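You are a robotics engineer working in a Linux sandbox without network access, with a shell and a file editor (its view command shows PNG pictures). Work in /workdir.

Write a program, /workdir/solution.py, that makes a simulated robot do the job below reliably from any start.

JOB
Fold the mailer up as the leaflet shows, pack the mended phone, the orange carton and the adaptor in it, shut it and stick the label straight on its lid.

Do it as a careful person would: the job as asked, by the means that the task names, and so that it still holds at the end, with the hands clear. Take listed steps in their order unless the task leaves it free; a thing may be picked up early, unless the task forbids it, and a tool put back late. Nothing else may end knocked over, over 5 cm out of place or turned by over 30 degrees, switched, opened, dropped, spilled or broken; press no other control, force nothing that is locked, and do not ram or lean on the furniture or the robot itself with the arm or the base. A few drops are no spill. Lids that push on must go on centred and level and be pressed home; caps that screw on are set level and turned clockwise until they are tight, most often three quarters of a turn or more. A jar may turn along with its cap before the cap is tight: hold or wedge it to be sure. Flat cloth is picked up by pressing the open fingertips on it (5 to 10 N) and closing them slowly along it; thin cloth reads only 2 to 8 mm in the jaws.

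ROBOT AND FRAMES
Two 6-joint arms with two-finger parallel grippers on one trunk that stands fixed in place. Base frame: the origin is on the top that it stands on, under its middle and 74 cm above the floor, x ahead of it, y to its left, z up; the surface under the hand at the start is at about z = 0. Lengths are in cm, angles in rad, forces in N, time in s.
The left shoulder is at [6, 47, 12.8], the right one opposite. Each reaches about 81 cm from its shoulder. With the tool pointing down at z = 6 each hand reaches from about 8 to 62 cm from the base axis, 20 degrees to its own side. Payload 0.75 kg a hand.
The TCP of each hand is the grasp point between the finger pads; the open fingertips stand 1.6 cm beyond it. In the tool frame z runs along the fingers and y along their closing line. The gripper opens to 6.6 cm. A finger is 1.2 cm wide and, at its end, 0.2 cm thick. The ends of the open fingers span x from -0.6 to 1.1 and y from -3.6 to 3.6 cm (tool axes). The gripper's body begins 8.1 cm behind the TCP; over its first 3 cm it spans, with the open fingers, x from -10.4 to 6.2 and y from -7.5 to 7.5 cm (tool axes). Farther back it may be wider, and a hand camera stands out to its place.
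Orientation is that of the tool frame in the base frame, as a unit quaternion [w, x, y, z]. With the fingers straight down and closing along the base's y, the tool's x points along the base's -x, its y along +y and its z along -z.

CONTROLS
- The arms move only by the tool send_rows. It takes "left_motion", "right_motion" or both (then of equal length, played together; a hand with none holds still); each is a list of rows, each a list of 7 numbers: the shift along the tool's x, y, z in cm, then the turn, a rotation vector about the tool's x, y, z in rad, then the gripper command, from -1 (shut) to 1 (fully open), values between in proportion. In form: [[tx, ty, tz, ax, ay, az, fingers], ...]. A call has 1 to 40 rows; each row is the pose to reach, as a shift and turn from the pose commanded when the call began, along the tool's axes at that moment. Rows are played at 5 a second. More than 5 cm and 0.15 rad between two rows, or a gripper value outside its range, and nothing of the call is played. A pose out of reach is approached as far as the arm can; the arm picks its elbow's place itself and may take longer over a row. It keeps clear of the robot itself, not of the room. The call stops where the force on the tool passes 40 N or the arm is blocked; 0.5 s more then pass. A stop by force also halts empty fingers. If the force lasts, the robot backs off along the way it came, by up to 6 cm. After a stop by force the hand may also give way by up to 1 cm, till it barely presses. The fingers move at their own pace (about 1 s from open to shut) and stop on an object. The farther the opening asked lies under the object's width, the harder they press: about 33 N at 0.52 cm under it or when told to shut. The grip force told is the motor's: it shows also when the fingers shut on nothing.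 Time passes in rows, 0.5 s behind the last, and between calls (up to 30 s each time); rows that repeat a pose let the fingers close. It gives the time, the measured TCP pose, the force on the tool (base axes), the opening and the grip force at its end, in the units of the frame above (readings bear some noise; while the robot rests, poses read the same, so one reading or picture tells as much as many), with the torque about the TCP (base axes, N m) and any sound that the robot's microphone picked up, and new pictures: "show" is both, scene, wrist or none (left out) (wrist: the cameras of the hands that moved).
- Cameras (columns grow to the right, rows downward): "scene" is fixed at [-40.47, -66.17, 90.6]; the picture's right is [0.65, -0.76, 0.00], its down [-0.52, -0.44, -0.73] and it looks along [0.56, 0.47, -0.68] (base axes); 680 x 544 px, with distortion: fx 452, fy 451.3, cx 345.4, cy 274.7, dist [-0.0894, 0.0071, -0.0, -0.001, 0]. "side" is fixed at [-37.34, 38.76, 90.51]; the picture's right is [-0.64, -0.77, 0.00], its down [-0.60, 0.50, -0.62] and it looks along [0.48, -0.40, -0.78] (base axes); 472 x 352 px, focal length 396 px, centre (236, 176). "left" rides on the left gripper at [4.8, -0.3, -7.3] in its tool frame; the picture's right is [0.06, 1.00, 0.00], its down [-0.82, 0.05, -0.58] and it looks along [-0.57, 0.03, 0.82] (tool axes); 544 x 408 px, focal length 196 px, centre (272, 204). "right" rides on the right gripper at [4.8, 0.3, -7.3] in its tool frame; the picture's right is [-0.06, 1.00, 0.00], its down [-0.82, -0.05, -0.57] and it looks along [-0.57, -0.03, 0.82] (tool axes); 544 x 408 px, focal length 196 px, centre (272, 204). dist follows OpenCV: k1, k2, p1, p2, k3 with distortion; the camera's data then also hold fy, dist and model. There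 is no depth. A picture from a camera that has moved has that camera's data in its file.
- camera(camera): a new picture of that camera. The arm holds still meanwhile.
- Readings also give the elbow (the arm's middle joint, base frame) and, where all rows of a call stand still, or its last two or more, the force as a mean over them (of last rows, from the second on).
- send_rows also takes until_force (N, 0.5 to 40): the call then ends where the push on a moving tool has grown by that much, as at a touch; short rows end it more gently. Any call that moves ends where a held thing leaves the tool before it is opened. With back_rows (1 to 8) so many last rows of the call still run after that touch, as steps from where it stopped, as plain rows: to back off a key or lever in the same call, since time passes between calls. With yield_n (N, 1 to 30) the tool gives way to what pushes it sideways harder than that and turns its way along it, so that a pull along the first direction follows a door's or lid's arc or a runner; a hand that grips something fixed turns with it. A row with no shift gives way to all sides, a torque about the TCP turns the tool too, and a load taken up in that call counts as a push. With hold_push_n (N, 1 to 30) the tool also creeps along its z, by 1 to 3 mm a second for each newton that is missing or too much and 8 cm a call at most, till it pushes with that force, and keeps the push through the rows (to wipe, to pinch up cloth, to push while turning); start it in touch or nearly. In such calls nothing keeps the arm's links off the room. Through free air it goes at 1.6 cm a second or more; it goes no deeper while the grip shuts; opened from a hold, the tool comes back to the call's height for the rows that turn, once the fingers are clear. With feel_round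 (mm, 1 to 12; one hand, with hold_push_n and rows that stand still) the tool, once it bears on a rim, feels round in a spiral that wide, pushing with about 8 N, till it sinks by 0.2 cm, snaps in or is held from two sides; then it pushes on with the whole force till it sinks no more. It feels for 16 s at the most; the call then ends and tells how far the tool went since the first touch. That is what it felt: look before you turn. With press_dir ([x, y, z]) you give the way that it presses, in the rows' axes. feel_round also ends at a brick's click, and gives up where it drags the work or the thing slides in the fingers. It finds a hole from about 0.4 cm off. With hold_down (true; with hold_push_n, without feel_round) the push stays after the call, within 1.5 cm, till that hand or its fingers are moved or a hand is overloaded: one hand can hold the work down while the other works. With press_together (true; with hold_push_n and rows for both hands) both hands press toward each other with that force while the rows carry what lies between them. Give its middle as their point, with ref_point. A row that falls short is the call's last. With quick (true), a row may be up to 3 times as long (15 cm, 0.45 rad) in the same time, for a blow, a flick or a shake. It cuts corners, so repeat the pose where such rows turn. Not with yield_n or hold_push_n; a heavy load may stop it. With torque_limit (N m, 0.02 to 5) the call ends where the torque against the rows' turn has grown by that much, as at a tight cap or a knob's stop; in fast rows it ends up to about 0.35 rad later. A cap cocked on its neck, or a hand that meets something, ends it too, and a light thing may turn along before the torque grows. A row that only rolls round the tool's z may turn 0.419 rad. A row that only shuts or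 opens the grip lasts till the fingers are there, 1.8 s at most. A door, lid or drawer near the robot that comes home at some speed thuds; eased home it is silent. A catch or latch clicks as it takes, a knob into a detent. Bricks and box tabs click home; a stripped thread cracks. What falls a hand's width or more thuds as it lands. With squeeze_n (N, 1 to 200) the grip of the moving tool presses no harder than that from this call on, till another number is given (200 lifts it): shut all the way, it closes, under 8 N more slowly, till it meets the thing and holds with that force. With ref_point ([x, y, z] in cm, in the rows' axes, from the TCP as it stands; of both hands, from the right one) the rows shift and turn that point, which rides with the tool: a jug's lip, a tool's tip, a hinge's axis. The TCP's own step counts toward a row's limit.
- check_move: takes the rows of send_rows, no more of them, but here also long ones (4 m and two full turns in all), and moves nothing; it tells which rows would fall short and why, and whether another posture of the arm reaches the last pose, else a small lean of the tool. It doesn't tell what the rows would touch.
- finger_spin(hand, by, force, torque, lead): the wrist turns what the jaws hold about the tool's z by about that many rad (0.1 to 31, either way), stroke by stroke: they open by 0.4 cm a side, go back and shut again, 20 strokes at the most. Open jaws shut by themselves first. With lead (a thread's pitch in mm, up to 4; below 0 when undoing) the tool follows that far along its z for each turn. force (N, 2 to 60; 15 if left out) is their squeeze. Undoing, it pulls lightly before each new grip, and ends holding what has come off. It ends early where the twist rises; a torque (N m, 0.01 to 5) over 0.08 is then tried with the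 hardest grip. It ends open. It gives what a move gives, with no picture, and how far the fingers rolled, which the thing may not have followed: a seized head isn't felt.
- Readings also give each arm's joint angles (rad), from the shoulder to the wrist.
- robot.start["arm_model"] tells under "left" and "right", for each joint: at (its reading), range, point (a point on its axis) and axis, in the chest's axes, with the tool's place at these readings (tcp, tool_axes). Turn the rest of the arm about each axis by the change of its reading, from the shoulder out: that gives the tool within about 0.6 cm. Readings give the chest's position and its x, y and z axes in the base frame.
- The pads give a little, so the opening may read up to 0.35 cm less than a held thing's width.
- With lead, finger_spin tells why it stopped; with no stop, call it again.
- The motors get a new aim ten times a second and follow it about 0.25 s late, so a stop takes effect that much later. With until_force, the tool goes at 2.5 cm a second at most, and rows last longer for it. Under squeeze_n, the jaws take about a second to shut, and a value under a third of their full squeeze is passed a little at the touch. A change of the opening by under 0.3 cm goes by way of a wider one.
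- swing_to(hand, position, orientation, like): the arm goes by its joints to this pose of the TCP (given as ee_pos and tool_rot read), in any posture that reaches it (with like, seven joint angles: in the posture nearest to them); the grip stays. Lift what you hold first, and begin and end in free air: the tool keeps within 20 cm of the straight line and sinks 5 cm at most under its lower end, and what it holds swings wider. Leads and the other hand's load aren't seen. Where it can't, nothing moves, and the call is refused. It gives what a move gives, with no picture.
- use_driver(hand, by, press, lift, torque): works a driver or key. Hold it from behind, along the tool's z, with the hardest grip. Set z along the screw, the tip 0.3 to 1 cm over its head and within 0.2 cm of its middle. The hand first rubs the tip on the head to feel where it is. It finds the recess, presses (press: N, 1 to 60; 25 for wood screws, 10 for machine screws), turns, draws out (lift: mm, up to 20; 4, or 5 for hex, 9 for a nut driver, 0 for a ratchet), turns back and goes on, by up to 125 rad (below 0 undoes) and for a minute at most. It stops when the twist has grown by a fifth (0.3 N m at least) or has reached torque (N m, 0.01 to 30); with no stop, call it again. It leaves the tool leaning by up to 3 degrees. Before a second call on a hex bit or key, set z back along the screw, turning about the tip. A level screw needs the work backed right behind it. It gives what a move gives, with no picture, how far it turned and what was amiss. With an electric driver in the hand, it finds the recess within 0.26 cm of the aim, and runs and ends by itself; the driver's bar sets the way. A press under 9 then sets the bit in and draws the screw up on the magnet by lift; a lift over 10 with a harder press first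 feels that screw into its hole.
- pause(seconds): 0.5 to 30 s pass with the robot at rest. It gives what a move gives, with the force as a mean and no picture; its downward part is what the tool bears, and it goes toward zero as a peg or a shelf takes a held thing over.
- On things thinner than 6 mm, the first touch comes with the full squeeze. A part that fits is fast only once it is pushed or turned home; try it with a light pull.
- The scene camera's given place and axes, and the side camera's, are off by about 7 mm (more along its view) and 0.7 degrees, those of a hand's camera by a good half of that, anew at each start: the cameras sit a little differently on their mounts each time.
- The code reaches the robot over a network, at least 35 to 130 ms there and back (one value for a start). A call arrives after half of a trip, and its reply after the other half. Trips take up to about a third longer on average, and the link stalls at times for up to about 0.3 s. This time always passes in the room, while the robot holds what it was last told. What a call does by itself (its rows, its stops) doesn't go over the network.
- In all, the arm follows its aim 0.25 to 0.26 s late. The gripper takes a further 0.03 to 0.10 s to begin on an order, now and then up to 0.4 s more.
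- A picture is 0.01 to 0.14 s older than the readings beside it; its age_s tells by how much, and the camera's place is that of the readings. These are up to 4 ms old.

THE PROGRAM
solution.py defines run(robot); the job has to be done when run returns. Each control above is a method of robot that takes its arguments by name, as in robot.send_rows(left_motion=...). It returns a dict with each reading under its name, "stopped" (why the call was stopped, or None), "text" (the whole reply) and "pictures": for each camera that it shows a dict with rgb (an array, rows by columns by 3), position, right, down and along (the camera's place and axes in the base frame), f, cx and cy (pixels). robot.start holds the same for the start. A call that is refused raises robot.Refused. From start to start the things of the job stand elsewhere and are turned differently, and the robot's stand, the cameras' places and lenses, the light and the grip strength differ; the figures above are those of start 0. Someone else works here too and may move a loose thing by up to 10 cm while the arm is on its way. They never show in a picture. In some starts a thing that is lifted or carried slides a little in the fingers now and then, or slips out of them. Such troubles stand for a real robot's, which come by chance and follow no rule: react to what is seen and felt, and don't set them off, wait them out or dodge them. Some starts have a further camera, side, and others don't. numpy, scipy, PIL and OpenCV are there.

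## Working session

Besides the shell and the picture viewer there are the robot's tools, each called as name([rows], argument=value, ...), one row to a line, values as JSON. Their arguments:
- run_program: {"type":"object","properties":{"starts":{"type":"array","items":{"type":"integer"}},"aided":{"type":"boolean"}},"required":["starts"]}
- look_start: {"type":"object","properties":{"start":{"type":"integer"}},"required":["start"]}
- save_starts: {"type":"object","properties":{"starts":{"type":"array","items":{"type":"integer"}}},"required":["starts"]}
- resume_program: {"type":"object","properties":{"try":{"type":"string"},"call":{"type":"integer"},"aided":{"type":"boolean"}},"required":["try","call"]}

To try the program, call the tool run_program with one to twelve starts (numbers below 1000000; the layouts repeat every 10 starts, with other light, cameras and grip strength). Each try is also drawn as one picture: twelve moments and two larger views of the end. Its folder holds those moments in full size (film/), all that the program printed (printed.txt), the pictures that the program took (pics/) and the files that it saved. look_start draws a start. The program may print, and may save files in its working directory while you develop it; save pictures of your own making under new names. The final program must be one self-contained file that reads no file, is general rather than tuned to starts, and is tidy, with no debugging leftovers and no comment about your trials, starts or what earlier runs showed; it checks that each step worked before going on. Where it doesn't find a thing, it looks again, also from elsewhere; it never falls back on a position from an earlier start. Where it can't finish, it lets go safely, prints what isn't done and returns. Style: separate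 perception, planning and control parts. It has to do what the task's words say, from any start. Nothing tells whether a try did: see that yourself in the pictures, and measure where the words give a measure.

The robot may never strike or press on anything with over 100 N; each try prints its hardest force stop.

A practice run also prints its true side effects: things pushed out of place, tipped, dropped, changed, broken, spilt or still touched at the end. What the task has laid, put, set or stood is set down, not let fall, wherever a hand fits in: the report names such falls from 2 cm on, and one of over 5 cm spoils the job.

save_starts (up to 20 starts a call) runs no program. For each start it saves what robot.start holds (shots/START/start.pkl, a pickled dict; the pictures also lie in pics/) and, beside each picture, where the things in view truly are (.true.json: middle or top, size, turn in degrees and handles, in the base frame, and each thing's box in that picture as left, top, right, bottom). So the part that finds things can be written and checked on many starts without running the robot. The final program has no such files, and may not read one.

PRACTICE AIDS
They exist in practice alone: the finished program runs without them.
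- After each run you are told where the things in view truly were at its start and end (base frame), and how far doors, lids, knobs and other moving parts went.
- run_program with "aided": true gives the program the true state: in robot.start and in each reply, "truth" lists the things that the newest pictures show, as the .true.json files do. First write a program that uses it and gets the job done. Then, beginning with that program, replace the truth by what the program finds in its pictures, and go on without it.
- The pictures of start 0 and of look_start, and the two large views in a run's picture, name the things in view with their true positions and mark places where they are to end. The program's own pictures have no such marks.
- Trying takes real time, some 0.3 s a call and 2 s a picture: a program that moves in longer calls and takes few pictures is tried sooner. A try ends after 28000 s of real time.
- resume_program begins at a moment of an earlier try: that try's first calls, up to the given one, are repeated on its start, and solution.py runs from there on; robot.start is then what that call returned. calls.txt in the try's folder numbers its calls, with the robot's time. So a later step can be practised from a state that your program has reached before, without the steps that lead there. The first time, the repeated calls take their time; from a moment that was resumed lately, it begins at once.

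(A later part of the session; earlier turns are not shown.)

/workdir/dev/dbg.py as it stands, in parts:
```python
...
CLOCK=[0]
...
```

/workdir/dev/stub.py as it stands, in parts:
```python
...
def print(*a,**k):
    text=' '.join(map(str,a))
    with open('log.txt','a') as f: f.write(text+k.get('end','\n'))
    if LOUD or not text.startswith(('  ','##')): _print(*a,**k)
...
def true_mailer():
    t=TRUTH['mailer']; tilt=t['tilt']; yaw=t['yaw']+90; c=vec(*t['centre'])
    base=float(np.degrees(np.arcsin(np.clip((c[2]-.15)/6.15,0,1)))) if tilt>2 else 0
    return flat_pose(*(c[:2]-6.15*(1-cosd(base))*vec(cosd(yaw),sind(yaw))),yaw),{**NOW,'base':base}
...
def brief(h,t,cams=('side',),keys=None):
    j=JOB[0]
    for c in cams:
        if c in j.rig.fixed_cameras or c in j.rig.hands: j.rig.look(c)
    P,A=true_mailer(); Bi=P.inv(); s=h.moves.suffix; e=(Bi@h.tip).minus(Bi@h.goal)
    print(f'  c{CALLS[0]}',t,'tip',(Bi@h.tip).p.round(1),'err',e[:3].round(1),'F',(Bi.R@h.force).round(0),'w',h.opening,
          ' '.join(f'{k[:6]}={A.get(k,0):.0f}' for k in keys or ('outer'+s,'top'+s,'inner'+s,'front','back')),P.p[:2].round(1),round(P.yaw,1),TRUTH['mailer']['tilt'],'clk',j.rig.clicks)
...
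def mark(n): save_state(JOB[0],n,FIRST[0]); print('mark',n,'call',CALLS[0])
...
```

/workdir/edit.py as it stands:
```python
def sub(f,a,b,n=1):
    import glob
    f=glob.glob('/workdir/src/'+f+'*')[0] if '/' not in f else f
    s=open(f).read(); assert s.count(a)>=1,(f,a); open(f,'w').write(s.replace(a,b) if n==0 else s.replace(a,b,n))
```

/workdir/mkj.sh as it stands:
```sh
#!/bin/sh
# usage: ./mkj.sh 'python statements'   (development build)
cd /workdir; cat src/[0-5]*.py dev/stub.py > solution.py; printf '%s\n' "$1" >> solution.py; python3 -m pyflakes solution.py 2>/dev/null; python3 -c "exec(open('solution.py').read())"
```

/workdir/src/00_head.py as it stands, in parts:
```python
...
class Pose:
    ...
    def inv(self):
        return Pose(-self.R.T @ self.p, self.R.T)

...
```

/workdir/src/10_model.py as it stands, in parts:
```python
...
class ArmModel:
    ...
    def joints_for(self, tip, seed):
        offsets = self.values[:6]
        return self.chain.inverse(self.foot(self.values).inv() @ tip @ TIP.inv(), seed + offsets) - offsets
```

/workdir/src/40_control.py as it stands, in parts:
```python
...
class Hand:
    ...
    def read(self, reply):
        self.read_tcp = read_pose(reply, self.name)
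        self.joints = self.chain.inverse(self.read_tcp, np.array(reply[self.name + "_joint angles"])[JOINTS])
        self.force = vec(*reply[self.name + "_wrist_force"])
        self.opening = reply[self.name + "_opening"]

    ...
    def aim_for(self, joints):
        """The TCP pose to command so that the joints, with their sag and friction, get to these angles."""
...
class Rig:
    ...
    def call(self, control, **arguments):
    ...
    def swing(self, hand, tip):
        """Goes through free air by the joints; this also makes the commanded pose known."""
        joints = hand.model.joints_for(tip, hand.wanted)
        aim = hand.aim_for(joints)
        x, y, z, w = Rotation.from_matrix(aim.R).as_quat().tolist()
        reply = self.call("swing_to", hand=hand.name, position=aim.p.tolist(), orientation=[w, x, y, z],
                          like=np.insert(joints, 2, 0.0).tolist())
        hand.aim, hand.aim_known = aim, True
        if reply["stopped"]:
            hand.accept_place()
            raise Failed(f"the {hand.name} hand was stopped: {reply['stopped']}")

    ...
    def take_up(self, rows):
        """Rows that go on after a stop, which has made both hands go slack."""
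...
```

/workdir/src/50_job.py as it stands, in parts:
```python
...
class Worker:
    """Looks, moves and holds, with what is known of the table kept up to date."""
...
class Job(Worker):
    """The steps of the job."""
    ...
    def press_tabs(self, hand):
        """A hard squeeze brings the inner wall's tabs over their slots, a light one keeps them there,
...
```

```bash
cd /workdir; for d in runs/11[3-8]_*; do echo "== $d"; awk '/^## (9|13) /{p=1} /^## (10|14) /{p=0} p' $d/log.txt | grep -E "stopped|inner[LR]=[4-9]|not yet|heard" | cut -c1-200; done 2>/dev/null | head -150
```

```text
== runs/113_start123
  c238 [23.8 -5.7] 1 t0 backearL=89 innerL=56 topL=93  [t5] ERR [ 0.15 -0.19] 0.2 innerL+5
   >> call 243 heard: click, click
  c249 [23.9 -5.8] 1 t0 innerL=97 topL=82  [t7] ERR [ 0.13 -0.22] 0.0 
  c324 [23.   6.1] 1 t0 backearR=89 innerR=61 topR=90 frontearR=90  [t6] ERR [ 0.17 -0.11] -0.1 
   >> call 329 heard: click, click
  c335 [23.3  6.3] 2 t0 innerR=99 topR=80  [t5] ERR [ 0.1  -0.11] 0.1 innerR-6 topR+6
== runs/113_start124
== runs/113_start127
  c282 [24.8 -6.1] -1 t0 back=85 innerL=57 topL=92 frontearL=89  [t11] ERR [-0.36  0.01] -0.5 frontearL+6
   >> call 287 heard: click, click
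  c293 [25.  -6.3] -2 t0 innerL=97 topL=82  [t10] ERR [-0.42 -0.01] -0.4 
   >> call 364 stopped in row 19 (right hand): the held thing left the tool; the commanded pose is now the measured one [[-3.2, -6.0, 15.9], [3.7, 10.9, 1.9]] -> [[0.6, -2.8, 2.2], [0.8, 1.8, -4.1]]
  c369 [23.7  6. ] 1 t1 backearR=90 topR=86 innerR=56 frontearR=90  [t10] ERR [-0.24  0.05] -0.6 
   >> call 374 heard: click, click
  c380 [24.2  6.4] 4 t0 topR=81 innerR=98  [t10] ERR [-0.28  0.1 ] -0.9 topR+5
== runs/113_start129
  c238 [24.5 -5.8] 2 t0 innerL=57 backearL=89 topL=92  [t6] ERR [-0.57 -0.02] -0.5 
   >> call 243 heard: click, click
  c249 [24.7 -5.9] 1 t0 innerL=96 topL=83  [t6] ERR [-0.54 -0.12] 0.1 
  c324 [23.4  6.1] 2 t0 backearR=89 innerR=59 topR=90 frontearR=90  [t7] ERR [-0.49 -0.12] -1.1 tuck+8 topR-5
   >> call 329 heard: click, click
  c335 [23.5  6.1] 2 t0 innerR=96 topR=83  [t7] ERR [-0.51 -0.03] -0.6 tuck+8
== runs/113_start133
  c238 [24.  -5.6] 2 t0 backearL=89 innerL=58 topL=91  [t2] ERR [-0.26 -0.06] -0.1 
   >> call 243 heard: click, click
  c249 [24.1 -5.8] 1 t0 innerL=97 topL=82  [t2] ERR [-0.22 -0.02] 0.3 
  c307 [23.2  6.1] 3 t0 innerR=4 topR=4  [t3] ERR [ 0.13 -0.18] -0.5 
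  c324 [23.7  6.6] 5 t0 backearR=89 innerR=60 topR=89 frontearR=90  [t3] ERR [-0.03 -0.15] -0.1 frontearR+5
   >> call 329 heard: click, click
  c335 [23.8  6.8] 6 t0 innerR=97 topR=82  [t3] ERR [ 0.1  -0.17] -0.1 innerR-5 topR+5 frontearR+6
== runs/113_start134
  c279 [23.  -2.7] 8 t0 backearL=89 innerL=58 topL=92 frontearL=90  [t10] ERR [0.01 0.08] -0.1 backearL+5
   >> call 284 heard: click, click
  c290 [23.  -2.7] 8 t0 innerL=97 topL=82  [t10] ERR [0.02 0.06] 0.1 backearL+5
  c365 [23.1  8. ] 1 t0 innerR=49 topR=98  [t10] ERR [0.05 0.09] 0.2 innerR+12 topR-12
   >> call 370 heard: click, click
  c376 [23.3  8.1] 2 t0 innerR=95 topR=84 frontearR=90  [t10] ERR [-0.03  0.14] -0.2 
== runs/113_start137
   >> call 245 stopped in row 15 (left hand): the held thing left the tool; the commanded pose is now the measured one [[2.4, -11.1, 0.8], [4.9, 12.0, 21.6]] -> [[-0.3, 3.1, -0.3], [0.5, 1.1, 0.6]]
  c250 [25.  -6.2] 0 t0 innerL=53 topL=90 front=84  [t6] ERR [-0.57  0.06] 0.2 innerL+7 topL-6
  c263 [24.9 -6.3] 1 t1 backearL=88 innerL=56 topL=52 outerL=51  [t6] ERR [-0.51  0.07] -0.0 innerL+52 topL+51 outerL+39
roll the left side over: not yet as it should be.
  c280 [24.8 -6.7] 2 t0 back=83 innerL=81 topL=70 outerL=88  [t6] ERR [-0.48  0.15] -0.3 innerL-15 topL+14
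   >> call 285 heard: click, click
  c291 [24.8 -6.6] 2 t0 innerL=97 topL=82  [t7] ERR [-0.46  0.  ] 0.1 innerL-6
  c367 [23.6  6.3] 4 t0 backearR=89 topR=89 innerR=60 frontearR=90  [t7] ERR [-0.3   0.07] -0.4 frontearR+6
   >> call 371 heard: click, click
  c377 [23.9  6.6] 6 t0 topR=80 innerR=99  [t7] ERR [-0.31  0.07] -0.7 topR+6 innerR-6 frontearR+6
== runs/113_start139
  c240 [23.9 -6.2] 1 t0 innerL=60 topL=88 backearL=91 frontearL=91  [t3] ERR [-0.41 -0.05] -0.5 
   >> call 246 heard: click, click
  c252 [24.2 -6.4] -1 t0 innerL=97 topL=83  [t3] ERR [-0.56 -0.04] 0.5 frontearL+5
  c327 [22.9  5.9] 1 t0 backearR=90 topR=89 innerR=59 frontearR=90  [t3] ERR [-0.53 -0.06] -1.0 
   >> call 332 heard: click, click
  c338 [23.   6.1] 1 t0 topR=83 innerR=97  [t3] ERR [-0.39 -0.1 ] -0.1 
== runs/114_start124
== runs/115_start124
== runs/116_start124
== runs/117_start124
== runs/118_start124
   >> call 261 stopped in row 17 (left hand): the held thing left the tool; the commanded pose is now the measured one [[3.4, -10.1, 0.6], [3.9, 9.8, 19.6]] -> [[-0.7, -1.4, -4.0], [0.9, 1.5, 1.2]]
  c266 [21.9 -2.8] 7 t0 backearL=90 innerL=56 topL=88  [t3] ERR [-0.11  0.05] 0.7 
roll the left side over: not yet as it should be.
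   >> call 331 stopped in row 8 (left hand): the force on the tool passed its limit at 51 N (the readings are from after the stop); the commanded pose is now the measured one [[4.0, -9.4, 1.1], [-3.2,
roll the left side over: a move ended early: stopped in row 8 (left hand): the force on the tool passed its limit at 51 N (the readings are from after the stop); the commanded pose is now the measured
   >> call 383 stopped in row 7 (left hand): the force on the tool passed its limit at 40 N (the readings are from after the stop); the commanded pose is now the measured one [[3.7, -9.2, 0.6], [-4.1,
roll the left side over: a move ended early: stopped in row 7 (left hand): the force on the tool passed its limit at 40 N (the readings are from after the stop); the commanded pose is now the measured
   >> call 436 stopped in row 8 (left hand): the force on the tool passed its limit at 40 N (the readings are from after the stop); the commanded pose is now the measured one [[1.0, -0.7, 4.7], [-3.6,
roll the left side over: a move ended early: stopped in row 8 (left hand): the force on the tool passed its limit at 40 N (the readings are from after the stop); the commanded pose is now the measured
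== runs/118_start127
  c299 [24.6 -5.9] 1 t0 backearL=89 innerL=57 topL=91 frontearL=89  [t11] ERR [-0.43  0.  ] 0.4 
   >> call 305 heard: click, click
  c311 [24.8 -6.1] 1 t0 innerL=95 topL=84  [t10] ERR [-0.42  0.01] -0.4 
   >> call 382 stopped in row 19 (right hand): the held thing left the tool; the commanded pose is now the measured one [[-2.3, -5.9, 15.4], [3.0, 10.0, 0.1]] -> [[0.4, -1.7, 3.5], [-0.5, 0.3, -1.6]]
  c387 [23.4  5.7] 0 t0 backearR=89 topR=90 innerR=58 frontearR=90  [t9] ERR [-0.28  0.12] -0.1 
   >> call 394 heard: click, click
  c400 [23.6  6. ] 1 t0 topR=86 innerR=94  [t10] ERR [-0.31  0.08] -0.7 
== runs/118_start140
   >> call 250 stopped in row 14 (left hand): the held thing left the tool; the commanded pose is now the measured one [[4.5, -9.3, 1.5], [4.8, 10.5, 21.6]] -> [[-1.4, 5.9, -3.3], [1.1, 0.6, 0.6]]
  c255 [24.4 -6.1] -2 t0 innerL=55 topL=90  [t8] ERR [-0.56 -0.26] 0.0 backearR+5 innerL+11
   >> call 260 heard: click, click
  c266 [24.8 -6.5] -4 t0 backearL=90 innerL=97 topL=82 front=85  [t8] ERR [-0.41 -0.25] -0.4 backearR+6
  c343 [23.8  6.4] 2 t0 backearR=89 topR=90 innerR=60 frontearR=90  [t7] ERR [-0.27 -0.13] -1.1 
   >> call 348 heard: click, click
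  c354 [24.   6.6] 3 t0 topR=82 innerR=97  [t7] ERR [-0.25 -0.16] -1.0 
== runs/118_start141
  c263 [24.  -5.6] 2 t0 backearL=89 topL=91 innerL=61  [t1] ERR [-0.34  0.18] 0.3 innerL+7 tuck+6
   >> call 269 heard: click, click
  c275 [23.9 -5.5] 3 t0 topL=84 innerL=95  [t1] ERR [-0.29  0.11] 0.5 tuck+7
  c350 [23.2  5.9] 0 t0 backearR=89 topR=90 innerR=60 frontearR=90  [t1] ERR [-0.39  0.22] 0.0 tuck+7
   >> call 356 heard: click, click
  c362 [23.4  6.1] 1 t0 topR=86 innerR=94  [t1] ERR [-0.3   0.15] -0.1 tuck+6
== runs/118_start142
   >> call 248 stopped in row 19 (left hand): the held thing left the tool; the commanded pose is now the measured one [[3.0, -9.1, 2.4], [4.3, 14.3, 20.2]] -> [[-0.2, -1.3, -2.8], [0.5, 1.6, 1.0]]
  c253 [24.6 -5.7] 3 t0 innerL=57 topL=91  [t5] ERR [-0.45  0.06] 0.4 
   >> call 258 heard: click, click
  c264 [24.8 -5.9] 2 t0 innerL=98 topL=81 front=84  [t5] ERR [-0.29 -0.08] 0.8 
  c341 [23.   5.4] -2 t0 backearR=89 topR=89 innerR=59 frontearR=90  [t5] ERR [-0.31  0.03] -0.1 innerL-5
   >> call 346 heard: click, click
  c352 [23.2  5.6] -1 t0 topR=80 innerR=99  [t5] ERR [-0.32  0.02] -0.2 innerL-5
== runs/118_start145
   >> call 251 stopped in row 19 (left hand): the held thing left the tool; the commanded pose is now the measured one [[2.8, -11.0, 1.4], [4.4, 14.0, 21.1]] -> [[0.2, -2.0, -4.9], [0.4, 1.1, 0.5]]
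  c256 [23.9 -4.8] 1 t0 back=84 backearL=90 innerL=55 topL=90  [t9] ERR [-0.17  0.07] 1.1 tuck+6 innerL+6 topL-5
   >> call 261 heard: click, click
  c267 [24.  -4.9] 1 t0 innerL=98 topL=81  [t9] ERR [-0.14  0.09] 0.9 tuck+6
  c344 [23.4  8.8] 1 t0 backearR=89 innerR=63 topR=86 frontearR=90  [t9] ERR [-0.35  0.05] 0.6 tuck+7 innerL-5
   >> call 349 heard: click, click
  c355 [23.5  9. ] 2 t0 innerR=96 topR=83  [t9] ERR [-0.26 -0.  ] 0.4 tuck+7 innerL-5
== runs/118_start146
   >> call 296 stopped in row 14 (left hand): the held thing left the tool; the commanded pose is now the measured one [[3.0, -10.2, 1.3], [4.8, 12.9, 20.4]] -> [[-0.6, 2.9, -1.7], [0.8, 3.3, 1.4]]
  c301 [24.  -6.2] 0 t0 innerL=55 topL=90 frontearL=90  [t11] ERR [0.01 0.11] 0.7 topL-6
   >> call 306 heard: click, click
  c312 [24.3 -6.5] -1 t0 innerL=98 topL=81  [t14] ERR [0.23 0.09] -0.4 
  c372 [23.2  5.5] 1 t0 outerR=3 topR=4 innerR=4  [t13] ERR [0.35 0.09] -0.1 
  c389 [23.4  5.9] 3 t0 backearR=89 topR=88 frontearR=90 innerR=60  [t14] ERR [0.33 0.06] -0.8 
   >> call 395 heard: click, click
  c401 [23.6  6. ] 3 t0 topR=83 innerR=96  [t14] ERR [0.28 0.09] -0.1 
== runs/118_start148
  c252 [24.3 -5.9] 1 t0 back=84 backearL=89 topL=91 innerL=58  [t2] ERR [-0.65  0.24] 0.7 topL-6
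   >> call 257 heard: click, click
  c263 [24.3 -6. ] 1 t0 topL=83 innerL=96  [t2] ERR [-0.47  0.2 ] 0.7 
  c321 [23.2  5.7] 2 t1 topR=4 innerR=4  [t2] ERR [-0.35  0.13] 0.3 
  c338 [23.4  6.2] 3 t0 backearR=90 topR=88 innerR=62 frontearR=91  [t2] ERR [-0.5   0.15] 0.0 
   >> call 343 heard: click, click
  c349 [23.6  6.4] 4 t0 topR=83 innerR=97  [t2] ERR [-0.42  0.18] 0.4 frontearR+6
```

```bash
cd /workdir; cat show.py; ls runs/118_start124/pics | sed -n 1,400p | awk -F_ '$1>=255 && $1<=290' | grep png
```

```text
import sys,pickle,cv2,numpy as np
# usage: show.py run cams scale calls...
run,cams,scale=sys.argv[1],sys.argv[2].split(','),float(sys.argv[3])
import glob
rows=[]
for c in sys.argv[4:]:
    f=sorted(glob.glob(f'/workdir/runs/{run}/obs_{int(c):04d}_*.pkl'))[0]; d=pickle.load(open(f,'rb'))
    ims=[]
    for v in d['views']:
        if v[1]['name'] in cams:
            im=cv2.imdecode(v[1]['png'],1)[...,::-1]
            if v[1]['name']=='scene': im=im[120:390,230:590]
            if v[1]['name']=='side': im=im[30:240,80:360]
            im=cv2.resize(im,(int(544*scale),int(408*scale)),interpolation=cv2.INTER_CUBIC if im.shape[1]<544*scale else cv2.INTER_AREA).copy(); cv2.putText(im,f'{c} {v[1]["name"]}',(4,14),0,.5,(0,255,255),1); ims.append(im)
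    rows.append(np.hstack(ims))
w=max(r.shape[1] for r in rows)
cv2.imwrite('/workdir/pics/a.png',np.vstack([np.pad(r,((0,0),(0,w-r.shape[1]),(0,0))) for r in rows]))
261_scene.png
262_side.png
263_left.png
264_right.png
272_scene.png
273_side.png
274_left.png
275_right.png
277_scene.png
278_side.png
279_left.png
280_right.png
284_scene.png
285_side.png
286_left.png
287_right.png
290_scene.png
```

```bash
cd /workdir; python3 show.py 118_start124 scene,side,left,right 0.7 260 266 279
```

```text
(no output)
```

View /workdir/pics/a.png

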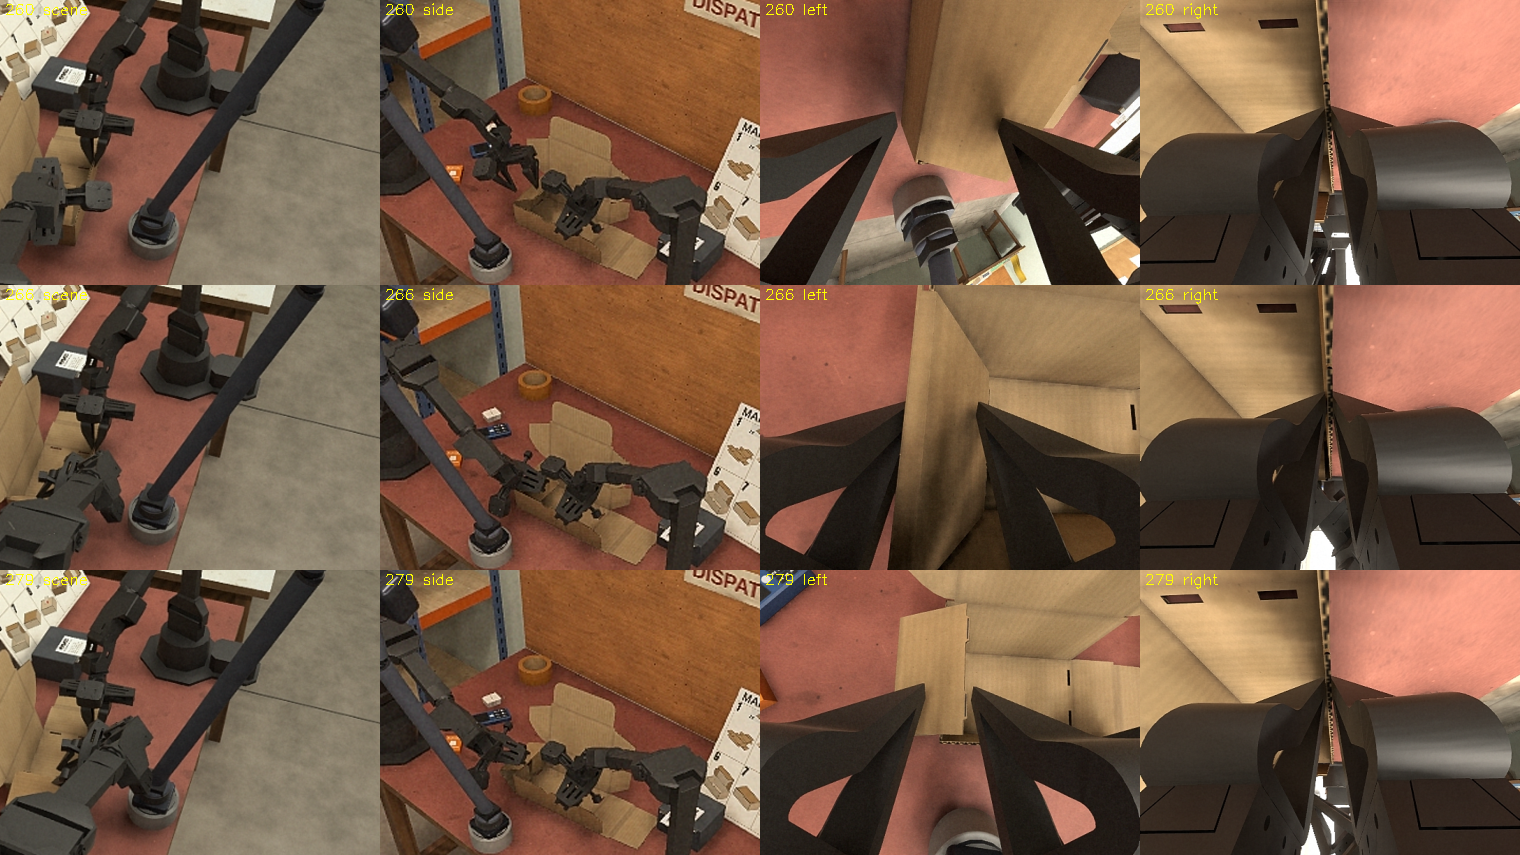

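```bash
cd /workdir; cat > /tmp/e1.py <<'EOF'
RESUME='118_start124/state_09.pkl'; STOP=10; LOUD=True
_go=Worker.go
def go(self,hand,*w,**k):
    _go(self,hand,*w,**k)
    if WATCH[0]: brief(hand,'g',cams=('side',)); print('     holder',(true_mailer()[0].inv()@self.holder.tip).p,self.holder.force)
WATCH=[False]
Worker.go=go
_pt=Job.press_tabs
def pt(self,hand):
    mark(90)
    WATCH[0]=True; brief(hand,'start'); _pt(self,hand); WATCH[0]=False
    raise SystemError
Job.press_tabs=pt
EOF
./mkj.sh "$(cat /tmp/e1.py)"
```

```text
(no output)
```

resume_program(try="118_start124", call=237, aided=true)

```text
start 124: the program ran to its end; ended at 397 s after 52 calls; force stops 0; side effects: send box front is still touched; picture: runs/119_start124/film.png
truly, at the start (base frame, cm): mailer middle [17.5, -6.2, 0.2], turned -90.0 degrees; mended phone middle [5.6, 23.2, 0.8], turned -80.0 degrees; mailer inside top [17.9, -6.2, 0.3], turned -90.0 degrees; orange carton middle [15.2, 32.7, 0.8], turned -48.0 degrees; adaptor middle [33.2, 15.6, 1.1], turned -78.0 degrees; label middle [29.4, -33.5, 7.5], turned -90.0 degrees; mailer lid middle [36.8, -6.2, 0.2], turned to -0.0 degrees (shut 90.0, open 0.0); mailer back wall middle [27.3, -6.2, 0.2], turned to -0.0 degrees (shut 90.0, open 0.0); mailer right lid wing middle [36.8, -18.0, 0.2], turned to 0.0 degrees (shut 90.0, open 0.0); mailer tuck flap middle [46.0, -6.2, 0.2], turned to -0.0 degrees (shut 90.0, open 0.0); mailer right back ear middle [27.1, -18.9, 0.2], turned to 0.0 degrees (shut 90.0, open 0.0); mailer left lid wing middle [36.8, 5.7, 0.2], turned to 0.0 degrees (shut 90.0, open 0.0); mailer left back ear middle [27.1, 6.6, 0.2], turned to 0.0 degrees (shut 90.0, open 0.0); mailer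 left inner wall middle [17.6, 15.5, 0.2], turned to 0.0 degrees (shut 90.0, open 0.0); mailer left wall top middle [17.6, 11.6, 0.2], turned to 0.0 degrees (shut 90.0, open 0.0); mailer left outer wall middle [17.6, 7.7, 0.2], turned to 0.0 degrees (shut 90.0, open 0.0)
truly, at the end (base frame, cm): mailer middle [21.6, -2.7, 0.2], turned -81.0 degrees; mended phone middle [30.0, 34.0, 0.8], turned 62.0 degrees; mailer inside top [21.9, -2.6, 0.4], turned -81.0 degrees; orange carton middle [15.2, 32.7, 0.8], turned -48.0 degrees; adaptor middle [36.8, 39.7, 1.1], turned -104.0 degrees; label middle [29.4, -33.5, 7.5], turned -89.0 degrees; mailer left inner wall middle [19.7, 8.5, 7.8], turned to 55.5 degrees (shut 90.0, open 0.0); mailer right front ear middle [17.2, -16.3, 3.6], turned to -0.4 degrees (shut 90.0, open 0.0); mailer front wall middle [15.2, -3.7, 3.7], turned to 86.8 degrees (shut 90.0, open 0.0); mailer left front ear middle [16.4, 6.7, 3.8], turned to 89.4 degrees (shut 90.0, open 0.0); mailer left wall top middle [19.2, 11.8, 6.1], turned to 51.2 degrees (shut 90.0, open 0.0); mailer left outer wall middle [19.6, 9.7, 3.0], turned to 51.4 degrees (shut 90.0, open 0.0); mailer left back ear middle [23.9, 7.8, 4.1], turned to 88.7 degrees (shut 90.0, open 0.0); mailer right outer wall middle [23.7, -16.4, 0.2], turned to 0.1 degrees (shut 90.0, open 0.0); mailer left lid wing middle [27.4, 10.2, 13.4], turned to 7.1 degrees (shut 90.0, open 0.0); mailer right wall top middle [24.3, -20.3, 0.2], turned to -0.0 degrees (shut 90.0, open 0.0)
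truly, parts that move: mailer lid turns from 90 (shut) to 0 (open) degrees: -0 at the start, -14.2 to 0.3 on the way, -0.1 at the end; mailer back wall turns from 90 (shut) to 0 (open) degrees: -0 at the start, -0 to 137.4 on the way, 80.8 at the end; mailer right lid wing turns from 90 (shut) to 0 (open) degrees: 0 at the start, 0 to 0.2 on the way, 0.2 at the end; mailer tuck flap turns from 90 (shut) to 0 (open) degrees: -0 at the start, -0 to -0 on the way, -0 at the end; mailer right back ear turns from 90 (shut) to 0 (open) degrees: 0 at the start, -101.9 to 0.2 on the way, -60.8 at the end; mailer left lid wing turns from 90 (shut) to 0 (open) degrees: 0 at the start, 0 to 7.4 on the way, 7.1 at the end; mailer left back ear turns from 90 (shut) to 0 (open) degrees: 0 at the start, -5.1 to 166.3 on the way, 88.7 at the end; mailer left inner wall turns from 90 (shut) to 0 (open) degrees: 0 at the start, 0 to 95 on the way, 55.5 at the end
, [4.2, 11.9, 19.4]] -> [[-0.3, 2.0, -2.2], [1.2, 1.3, 0.3]]
  c266 [21.8 -2.8] 7 t0 innerL=54 topL=90  [t3] ERR [-0.01  0.13] 0.8 innerL+5 topL-6
mark 90 call 266
  c267 start tip [1.7 8.7 3.9] err [-1.1 -0.3  0.7] F [-4.  1.  4.] w 3.65 outerL=90 topL=90 innerL=54 front=86 back=84 [21.8 -2.8] 7.0 0 clk 0
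  c269 g tip [1.8 9.7 3.9] err [-1.  -0.5  0.7] F [ -5. -10.  -4.] w 1.55 outerL=90 topL=79 innerL=90 front=85 back=84 [21.8 -2.8] 7.0 0 clk 0
     holder [-6.25 -6.17  5.17] [-0.2  6.  14.6]
  c271 g tip [1.8 9.7 3.9] err [-1.  -0.5  0.7] F [ -5. -10.  -4.] w 1.53 outerL=90 topL=79 innerL=90 front=85 back=84 [21.8 -2.8] 7.0 0 clk 0
     holder [-6.25 -6.17  5.17] [ 0.6  7.5 15.4]
  c273 g tip [1.8 9.7 3.9] err [-1.1 -0.5  0.7] F [0. 2. 1.] w 1.51 outerL=90 topL=78 innerL=91 front=85 back=84 [21.8 -2.8] 7.0 0 clk 0
     holder [-6.25 -6.17  5.17] [ 0.7  6.5 14.7]
  c275 g tip [1.8 9.7 3.9] err [-1.1 -0.5  1.4] F [-8.  5. 16.] w 1.49 outerL=90 topL=76 innerL=94 front=85 back=84 [21.8 -2.8] 7.0 0 clk 0
     holder [-6.25 -6.18  5.16] [-0.2  6.1 13. ]
  c277 g tip [1.8 9.8 3.6] err [-1.1 -0.4  1.1] F [-2.  9. 28.] w 1.47 outerL=89 topL=76 innerL=94 front=85 back=84 [21.8 -2.8] 7.0 0 clk 0
     holder [-6.25 -6.18  5.16] [-0.1  6.4 15.4]
  c279 g tip [1.8 9.8 3.3] err [-1.  -0.5  0.8] F [ 1.  5. 30.] w 1.49 outerL=89 topL=76 innerL=95 front=85 back=84 [21.8 -2.8] 7.0 0 clk 0
     holder [-6.25 -6.18  5.16] [ 1.6  7.1 14.4]
  c281 g tip [1.8 9.7 3.1] err [-1.1 -0.5  0.6] F [ 4.  4. 30.] w 1.51 outerL=89 topL=76 innerL=95 front=85 back=84 [21.8 -2.8] 7.0 0 clk 0
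     holder [-6.25 -6.18  5.16] [-0.5  6.3 14.1]
  c283 g tip [2.5 9.8 2.6] err [-0.6 -0.4  0.1] F [-1. -4. -4.] w 2.98 outerL=89 topL=74 innerL=91 front=85 back=84 [21.7 -2.8] 8.0 0 clk 0
     holder [-6.27 -6.1   5.16] [ 0.4  5.9 15. ]
  c285 g tip [-2.8  9.8 11.1] err [-0.1 -0.4  0.9] F [ 1.  0. -6.] w 2.96 outerL=51 topL=51 innerL=56 front=87 back=81 [21.6 -2.7] 9.0 1 clk 0
     holder [-6.29 -6.12  5.16] [ 0.4  4.9 15.9]
  c289 [21.6 -2.7] 9 t1 back=81 backearL=89 topL=51 outerL=51  [t3] ERR [0.09 0.05] 0.2 innerL+56 topL+55 outerL+40
Traceback (most recent call last):
  File "solution.py", line 2575, in run
    try: job.attempt(*step)
         ~~~~~~~~~~~^^^^^^^
  File "solution.py", line 1897, in attempt
    step()
    ~~~~^^
  File "solution.py", line 2175, in roll_side
    self.press_tabs(hand)
    ~~~~~~~~~~~~~~~^^^^^^
  File "solution.py", line 2621, in pt
    raise SystemError
SystemError
```

```bash
cd /workdir; cat edit.py; grep -n "take_up\|guess_aim\|aim_known\|accept_place" src/*.py
```

```text
def sub(f,a,b,n=1):
    import glob
    f=glob.glob('/workdir/src/'+f+'*')[0] if '/' not in f else f
    s=open(f).read(); assert s.count(a)>=1,(f,a); open(f,'w').write(s.replace(a,b) if n==0 else s.replace(a,b,n))
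src/40_control.py:25:        self.accept_place()
src/40_control.py:34:    def guess_aim(self):
src/40_control.py:37:        self.aim, self.aim_known = self.chain.forward(self.joints - np.clip(0, sag - play, sag + play)), False
src/40_control.py:39:    def accept_place(self):
src/40_control.py:40:        self.guess_aim()
src/40_control.py:141:        hand.aim, hand.aim_known = aim, True
src/40_control.py:143:            hand.accept_place()
src/40_control.py:162:                hand.accept_place()
src/40_control.py:178:            return self.take_up(rows[int(re.search(r"stopped in row (\d+)", reply["text"]).group(1)) - 1:])
src/40_control.py:183:    def take_up(self, rows):
src/40_control.py:187:            hand.guess_aim()
src/50_job.py:58:        if not hand.aim_known or np.linalg.norm(hand.tip.p - tip.p) > 0.6:
```

```bash
cd /workdir; cp -r src /tmp/src_before_swing; python3 - <<'EOF'
exec(open('/workdir/edit.py').read())
sub('40','''        joints = hand.model.joints_for(tip, hand.wanted)
        aim = hand.aim_for(joints)
        x, y, z, w = Rotation.from_matrix(aim.R).as_quat().tolist()
        reply = self.call("swing_to", hand=hand.name, position=aim.p.tolist(), orientation=[w, x, y, z],
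                          like=np.insert(joints, 2, 0.0).tolist())
''','''        joints = hand.model.joints_for(tip, hand.wanted)
        self.set_aim(hand, hand.aim_for(joints), joints)

    def set_aim(self, hand, aim, joints):
        x, y, z, w = Rotation.from_matrix(aim.R).as_quat().tolist()
        reply = self.call("swing_to", hand=hand.name, position=aim.p.tolist(), orientation=[w, x, y, z],
                          like=np.insert(joints, 2, 0.0).tolist())
''')
s=open('/workdir/src/40_control.py').read()
i=s.index('    def take_up')
s=s[:i]+'''    def take_up(self, rows):
        """After a stop, which has made both hands go slack, gives them their aims again."""
        for hand in sorted(self.hands.values(), key=lambda hand: hand in rows[0]):
            self.set_aim(hand, rows[0][hand][0] if hand in rows[0] else hand.aim, hand.joints)
        return rows
'''
open('/workdir/src/40_control.py','w').write(s)
EOF
./mkj.sh "$(cat /tmp/e1.py)"
```

```text
(no output)
```

resume_program(try="118_start124", call=237, aided=true)

```text
start 124: the program ran to its end; ended at 392 s after 47 calls; force stops 0; side effects: send box front is still touched; picture: runs/120_start124/film.png
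truly, at the start (base frame, cm): mailer middle [17.5, -6.2, 0.2], turned -90.0 degrees; mended phone middle [5.6, 23.2, 0.8], turned -80.0 degrees; mailer inside top [17.9, -6.2, 0.3], turned -90.0 degrees; orange carton middle [15.2, 32.7, 0.8], turned -48.0 degrees; adaptor middle [33.2, 15.6, 1.1], turned -78.0 degrees; label middle [29.4, -33.5, 7.5], turned -90.0 degrees; mailer lid middle [36.8, -6.2, 0.2], turned to -0.0 degrees (shut 90.0, open 0.0); mailer back wall middle [27.3, -6.2, 0.2], turned to -0.0 degrees (shut 90.0, open 0.0); mailer right lid wing middle [36.8, -18.0, 0.2], turned to 0.0 degrees (shut 90.0, open 0.0); mailer tuck flap middle [46.0, -6.2, 0.2], turned to -0.0 degrees (shut 90.0, open 0.0); mailer right back ear middle [27.1, -18.9, 0.2], turned to 0.0 degrees (shut 90.0, open 0.0); mailer left lid wing middle [36.8, 5.7, 0.2], turned to 0.0 degrees (shut 90.0, open 0.0); mailer left back ear middle [27.1, 6.6, 0.2], turned to 0.0 degrees (shut 90.0, open 0.0); mailer left inner wall middle [17.6, 15.5, 0.2], turned to 0.0 degrees (shut 90.0, open 0.0); mailer left wall top middle [17.6, 11.6, 0.2], turned to 0.0 degrees (shut 90.0, open 0.0); mailer left outer wall middle [17.6, 7.7, 0.2], turned to 0.0 degrees (shut 90.0, open 0.0)
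truly, at the end (base frame, cm): mailer middle [21.8, -2.8, 0.2], turned -83.0 degrees; mended phone middle [30.0, 34.0, 0.8], turned 62.0 degrees; mailer inside top [22.2, -2.7, 0.3], turned -83.0 degrees; orange carton middle [15.2, 32.7, 0.8], turned -48.0 degrees; adaptor middle [36.8, 39.7, 1.1], turned -104.0 degrees; label middle [29.4, -33.5, 7.5], turned -90.0 degrees; mailer left wall top middle [20.5, 7.2, 7.3], turned to 82.8 degrees (shut 90.0, open 0.0); mailer right front ear middle [17.1, -16.3, 3.6], turned to -0.4 degrees (shut 90.0, open 0.0); mailer front wall middle [15.5, -3.6, 3.7], turned to 85.7 degrees (shut 90.0, open 0.0); mailer left front ear middle [16.9, 6.7, 3.8], turned to 89.5 degrees (shut 90.0, open 0.0); mailer left inner wall middle [20.6, 6.8, 3.8], turned to 96.6 degrees (shut 90.0, open 0.0); mailer left outer wall middle [20.5, 7.5, 3.7], turned to 89.6 degrees (shut 90.0, open 0.0); mailer right outer wall middle [23.6, -16.6, 0.2], turned to 0.1 degrees (shut 90.0, open 0.0); mailer left lid wing middle [27.5, 9.9, 13.2], turned to 7.1 degrees (shut 90.0, open 0.0); mailer right wall top middle [24.1, -20.4, 0.2], turned to 0.0 degrees (shut 90.0, open 0.0); mailer back wall middle [28.3, -1.9, 3.7], turned to 83.9 degrees (shut 90.0, open 0.0)
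truly, parts that move: mailer lid turns from 90 (shut) to 0 (open) degrees: -0 at the start, -0.2 to -0 on the way, -0.2 at the end; mailer back wall turns from 90 (shut) to 0 (open) degrees: -0 at the start, -0 to 84.6 on the way, 83.9 at the end; mailer right lid wing turns from 90 (shut) to 0 (open) degrees: 0 at the start, 0 to 0 on the way, 0 at the end; mailer tuck flap turns from 90 (shut) to 0 (open) degrees: -0 at the start, -0 to -0 on the way, -0 at the end; mailer right back ear turns from 90 (shut) to 0 (open) degrees: 0 at the start, 0 to 0 on the way, 0 at the end; mailer left lid wing turns from 90 (shut) to 0 (open) degrees: 0 at the start, 0 to 7.2 on the way, 7.1 at the end; mailer left back ear turns from 90 (shut) to 0 (open) degrees: 0 at the start, 0 to 92.4 on the way, 90.2 at the end; mailer left inner wall turns from 90 (shut) to 0 (open) degrees: 0 at the start, 0 to 109.2 on the way, 96.6 at the end
## 9 roll the left side over c237 0s
  c248 [21.6 -2.6] 8 t1 back=80 backearR=-61 wingL=7 backearL=92 innerL=3 topL=3 outerL=5 front=86 frontearL=91  [t2] ERR [0.25 0.17] 0.2 
  c253 [21.6 -2.7] 8 t0 back=84 front=92  [t2] ERR [0.2  0.26] 0.2 
  c260 [21.6 -2.7] 8 t0 innerL=11 topL=47 outerL=90 front=87  [t3] ERR [0.2  0.12] 0.7 
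  c265 [21.8 -2.8] 7 t0 innerL=57 topL=91  [t3] ERR [0.03 0.11] 1.0 innerL+5
mark 90 call 265
  c266 start tip [2.  8.8 3.1] err [-0.7 -0.2 -0.1] F [-3. -1.  4.] w 3.46 outerL=89 topL=91 innerL=58 front=86 back=84 [21.8 -2.8] 7.0 0 clk 0
  c268 g tip [2.5 9.8 3.3] err [-0.4 -0.4  0.1] F [ -3. -11.  -3.] w 1.3 outerL=90 topL=70 innerL=104 front=86 back=84 [21.8 -2.8] 7.0 0 clk 0
     holder [-6.18 -6.18  5.17] [ 1.8  6.5 20.4]
  c270 g tip [ 2.5 10.1  3.4] err [-0.4 -0.2  0.2] F [-3. -8. -2.] w 0.84 outerL=90 topL=71 innerL=109 front=86 back=84 [21.8 -2.8] 7.0 0 clk 0
     holder [-6.18 -6.19  5.17] [ 3.1  7.1 20. ]
  c272 g tip [ 2.5 10.1  3.4] err [-0.4 -0.1  0.2] F [-0.  0. -0.] w 0.84 outerL=90 topL=71 innerL=109 front=86 back=84 [21.8 -2.8] 7.0 0 clk 0
     holder [-6.18 -6.19  5.17] [ 1.8  6.5 19.3]
  c274 g tip [ 2.5 10.   3.3] err [-0.4 -0.2  0.8] F [-4. 14. 18.] w 0.84 outerL=90 topL=71 innerL=109 front=86 back=84 [21.8 -2.8] 7.0 0 clk 0
     holder [-6.18 -6.19  5.16] [ 2.6  7.7 19.8]
   >> call 275 heard: click, click
  c276 g tip [ 2.  10.1  1.7] err [-0.9 -0.1 -0.8] F [ 3. -8. 10.] w 0.92 outerL=90 topL=83 innerL=98 front=86 back=84 [21.8 -2.8] 7.0 0 clk 2
     holder [-6.18 -6.19  5.16] [ 1.8  7.9 18.9]
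  c278 g tip [ 2.5 10.3  2. ] err [-0.4  0.1 -0.5] F [-0. -3. -0.] w 2.98 outerL=90 topL=83 innerL=97 front=86 back=84 [21.8 -2.8] 7.0 0 clk 2
     holder [-6.18 -6.19  5.16] [ 1.   6.8 19.6]
  c280 g tip [-3.3  9.9 10.1] err [-0.1 -0.2 -0. ] F [-0. -0. -6.] w 2.98 outerL=90 topL=83 innerL=97 front=86 back=84 [21.8 -2.8] 7.0 0 clk 2
     holder [-6.19 -6.2   5.15] [ 3.2  5.4 19.6]
  c284 [21.8 -2.8] 7 t0 innerL=97 topL=83  [t3] ERR [0.01 0.13] 1.1 
Traceback (most recent call last):
  File "solution.py", line 2573, in run
    try: job.attempt(*step)
         ~~~~~~~~~~~^^^^^^^
  File "solution.py", line 1895, in attempt
    step()
    ~~~~^^
  File "solution.py", line 2173, in roll_side
    self.press_tabs(hand)
    ~~~~~~~~~~~~~~~^^^^^^
  File "solution.py", line 2619, in pt
    raise SystemError
SystemError
```

```bash
cd /workdir; cat > /tmp/e2.py <<'EOF'
RESUME='119_start124/state_90.pkl'; LOUD=True
def EXP(job):
    h=job.left; brief(h,'before'); t=CLOCK[0]
    for hand in (job.right,job.left):
        job.rig.set_aim(hand,hand.aim,hand.joints); brief(hand,'swung'); print(CLOCK[0])
    job.press_tabs(h); brief(h,'end')
EOF
./mkj.sh "$(cat /tmp/e2.py)"
```

```text
(no output)
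```

resume_program(try="119_start124", call=266, aided=true)

```text
start 124: the program ran to its end; ended at 385 s after 4 calls; force stops 0; side effects: send box front is still touched; send box left side is still touched; send box left inner is still touched; picture: runs/121_start124/film.png
truly, at the start (base frame, cm): mailer middle [17.5, -6.2, 0.2], turned -90.0 degrees; mended phone middle [5.6, 23.2, 0.8], turned -80.0 degrees; mailer inside top [17.9, -6.2, 0.3], turned -90.0 degrees; orange carton middle [15.2, 32.7, 0.8], turned -48.0 degrees; adaptor middle [33.2, 15.6, 1.1], turned -78.0 degrees; label middle [29.4, -33.5, 7.5], turned -90.0 degrees; mailer lid middle [36.8, -6.2, 0.2], turned to -0.0 degrees (shut 90.0, open 0.0); mailer back wall middle [27.3, -6.2, 0.2], turned to -0.0 degrees (shut 90.0, open 0.0); mailer right lid wing middle [36.8, -18.0, 0.2], turned to 0.0 degrees (shut 90.0, open 0.0); mailer tuck flap middle [46.0, -6.2, 0.2], turned to -0.0 degrees (shut 90.0, open 0.0); mailer right back ear middle [27.1, -18.9, 0.2], turned to 0.0 degrees (shut 90.0, open 0.0); mailer left lid wing middle [36.8, 5.7, 0.2], turned to 0.0 degrees (shut 90.0, open 0.0); mailer left back ear middle [27.1, 6.6, 0.2], turned to 0.0 degrees (shut 90.0, open 0.0); mailer left inner wall middle [17.6, 15.5, 0.2], turned to 0.0 degrees (shut 90.0, open 0.0); mailer left wall top middle [17.6, 11.6, 0.2], turned to 0.0 degrees (shut 90.0, open 0.0); mailer left outer wall middle [17.6, 7.7, 0.2], turned to 0.0 degrees (shut 90.0, open 0.0)
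truly, at the end (base frame, cm): mailer middle [21.8, -2.8, 0.2], turned -83.0 degrees; mended phone middle [30.0, 34.0, 0.8], turned 62.0 degrees; mailer inside top [22.2, -2.7, 0.3], turned -83.0 degrees; orange carton middle [15.2, 32.7, 0.8], turned -48.0 degrees; adaptor middle [36.8, 39.7, 1.1], turned -104.0 degrees; label middle [29.4, -33.5, 7.5], turned -89.0 degrees; mailer left inner wall middle [20.8, 5.0, 4.3], turned to 56.6 degrees (shut 90.0, open 0.0); mailer left outer wall middle [20.5, 7.5, 3.7], turned to 89.6 degrees (shut 90.0, open 0.0); mailer left wall top middle [20.5, 7.2, 7.2], turned to 91.3 degrees (shut 90.0, open 0.0); mailer left back ear middle [24.2, 7.6, 3.8], turned to 90.3 degrees (shut 90.0, open 0.0); mailer left front ear middle [16.9, 6.6, 3.7], turned to 91.5 degrees (shut 90.0, open 0.0); mailer right front ear middle [17.1, -16.3, 3.6], turned to -0.4 degrees (shut 90.0, open 0.0); mailer front wall middle [15.5, -3.6, 3.7], turned to 86.3 degrees (shut 90.0, open 0.0); mailer back wall middle [28.2, -2.0, 3.7], turned to 84.6 degrees (shut 90.0, open 0.0); mailer left lid wing middle [27.3, 9.9, 13.2], turned to 7.1 degrees (shut 90.0, open 0.0); mailer right outer wall middle [23.5, -16.6, 0.2], turned to 0.1 degrees (shut 90.0, open 0.0)
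truly, parts that move: mailer lid turns from 90 (shut) to 0 (open) degrees: -0 at the start, -0.2 to -0 on the way, -0.2 at the end; mailer back wall turns from 90 (shut) to 0 (open) degrees: -0 at the start, -0 to 84.6 on the way, 84.6 at the end; mailer right lid wing turns from 90 (shut) to 0 (open) degrees: 0 at the start, 0 to 0 on the way, 0 at the end; mailer tuck flap turns from 90 (shut) to 0 (open) degrees: -0 at the start, -0 to -0 on the way, -0 at the end; mailer right back ear turns from 90 (shut) to 0 (open) degrees: 0 at the start, 0 to 0 on the way, 0 at the end; mailer left lid wing turns from 90 (shut) to 0 (open) degrees: 0 at the start, 0 to 7.2 on the way, 7.1 at the end; mailer left back ear turns from 90 (shut) to 0 (open) degrees: 0 at the start, 0 to 92.4 on the way, 90.3 at the end; mailer left inner wall turns from 90 (shut) to 0 (open) degrees: 0 at the start, 0 to 62 on the way, 56.6 at the end
  c267 before tip [1.7 8.7 3.9] err [-1.1 -0.3  0.7] F [-4.  1.  4.] w 3.65 outerL=90 topL=90 innerL=54 front=86 back=84 [21.8 -2.8] 7.0 0 clk 0
  c269 swung tip [-6.2 -6.2  5.1] err [-0.2 -0.4 -0.3] F [ 2. 10. 20.] w 0.25 outerR=0 topR=0 innerR=-0 front=86 back=84 [21.8 -2.8] 7.0 0 clk 0
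383.9
   >> call 270 stopped (left hand): the held thing left the tool; the commanded pose is now the measured one [[-4.4, 1.3, 3.3], [1.0, 9.9, 20.1]] -> [[-0.7, 1.3, -2.4], [0.4, 0.9, -0.1]]
Traceback (most recent call last):
  File "solution.py", line 2596, in run
    try: EXP(job)
         ~~~^^^^^
  File "solution.py", line 2612, in EXP
    job.rig.set_aim(hand,hand.aim,hand.joints); brief(hand,'swung'); print(CLOCK[0])
    ~~~~~~~~~~~~~~~^^^^^^^^^^^^^^^^^^^^^^^^^^^
  File "solution.py", line 1676, in set_aim
    raise Failed(f"the {hand.name} hand was stopped: {reply['stopped']}")
<run_path>.Failed: the left hand was stopped: stopped (left hand): the held thing left the tool; the commanded pose is now the measured one
```

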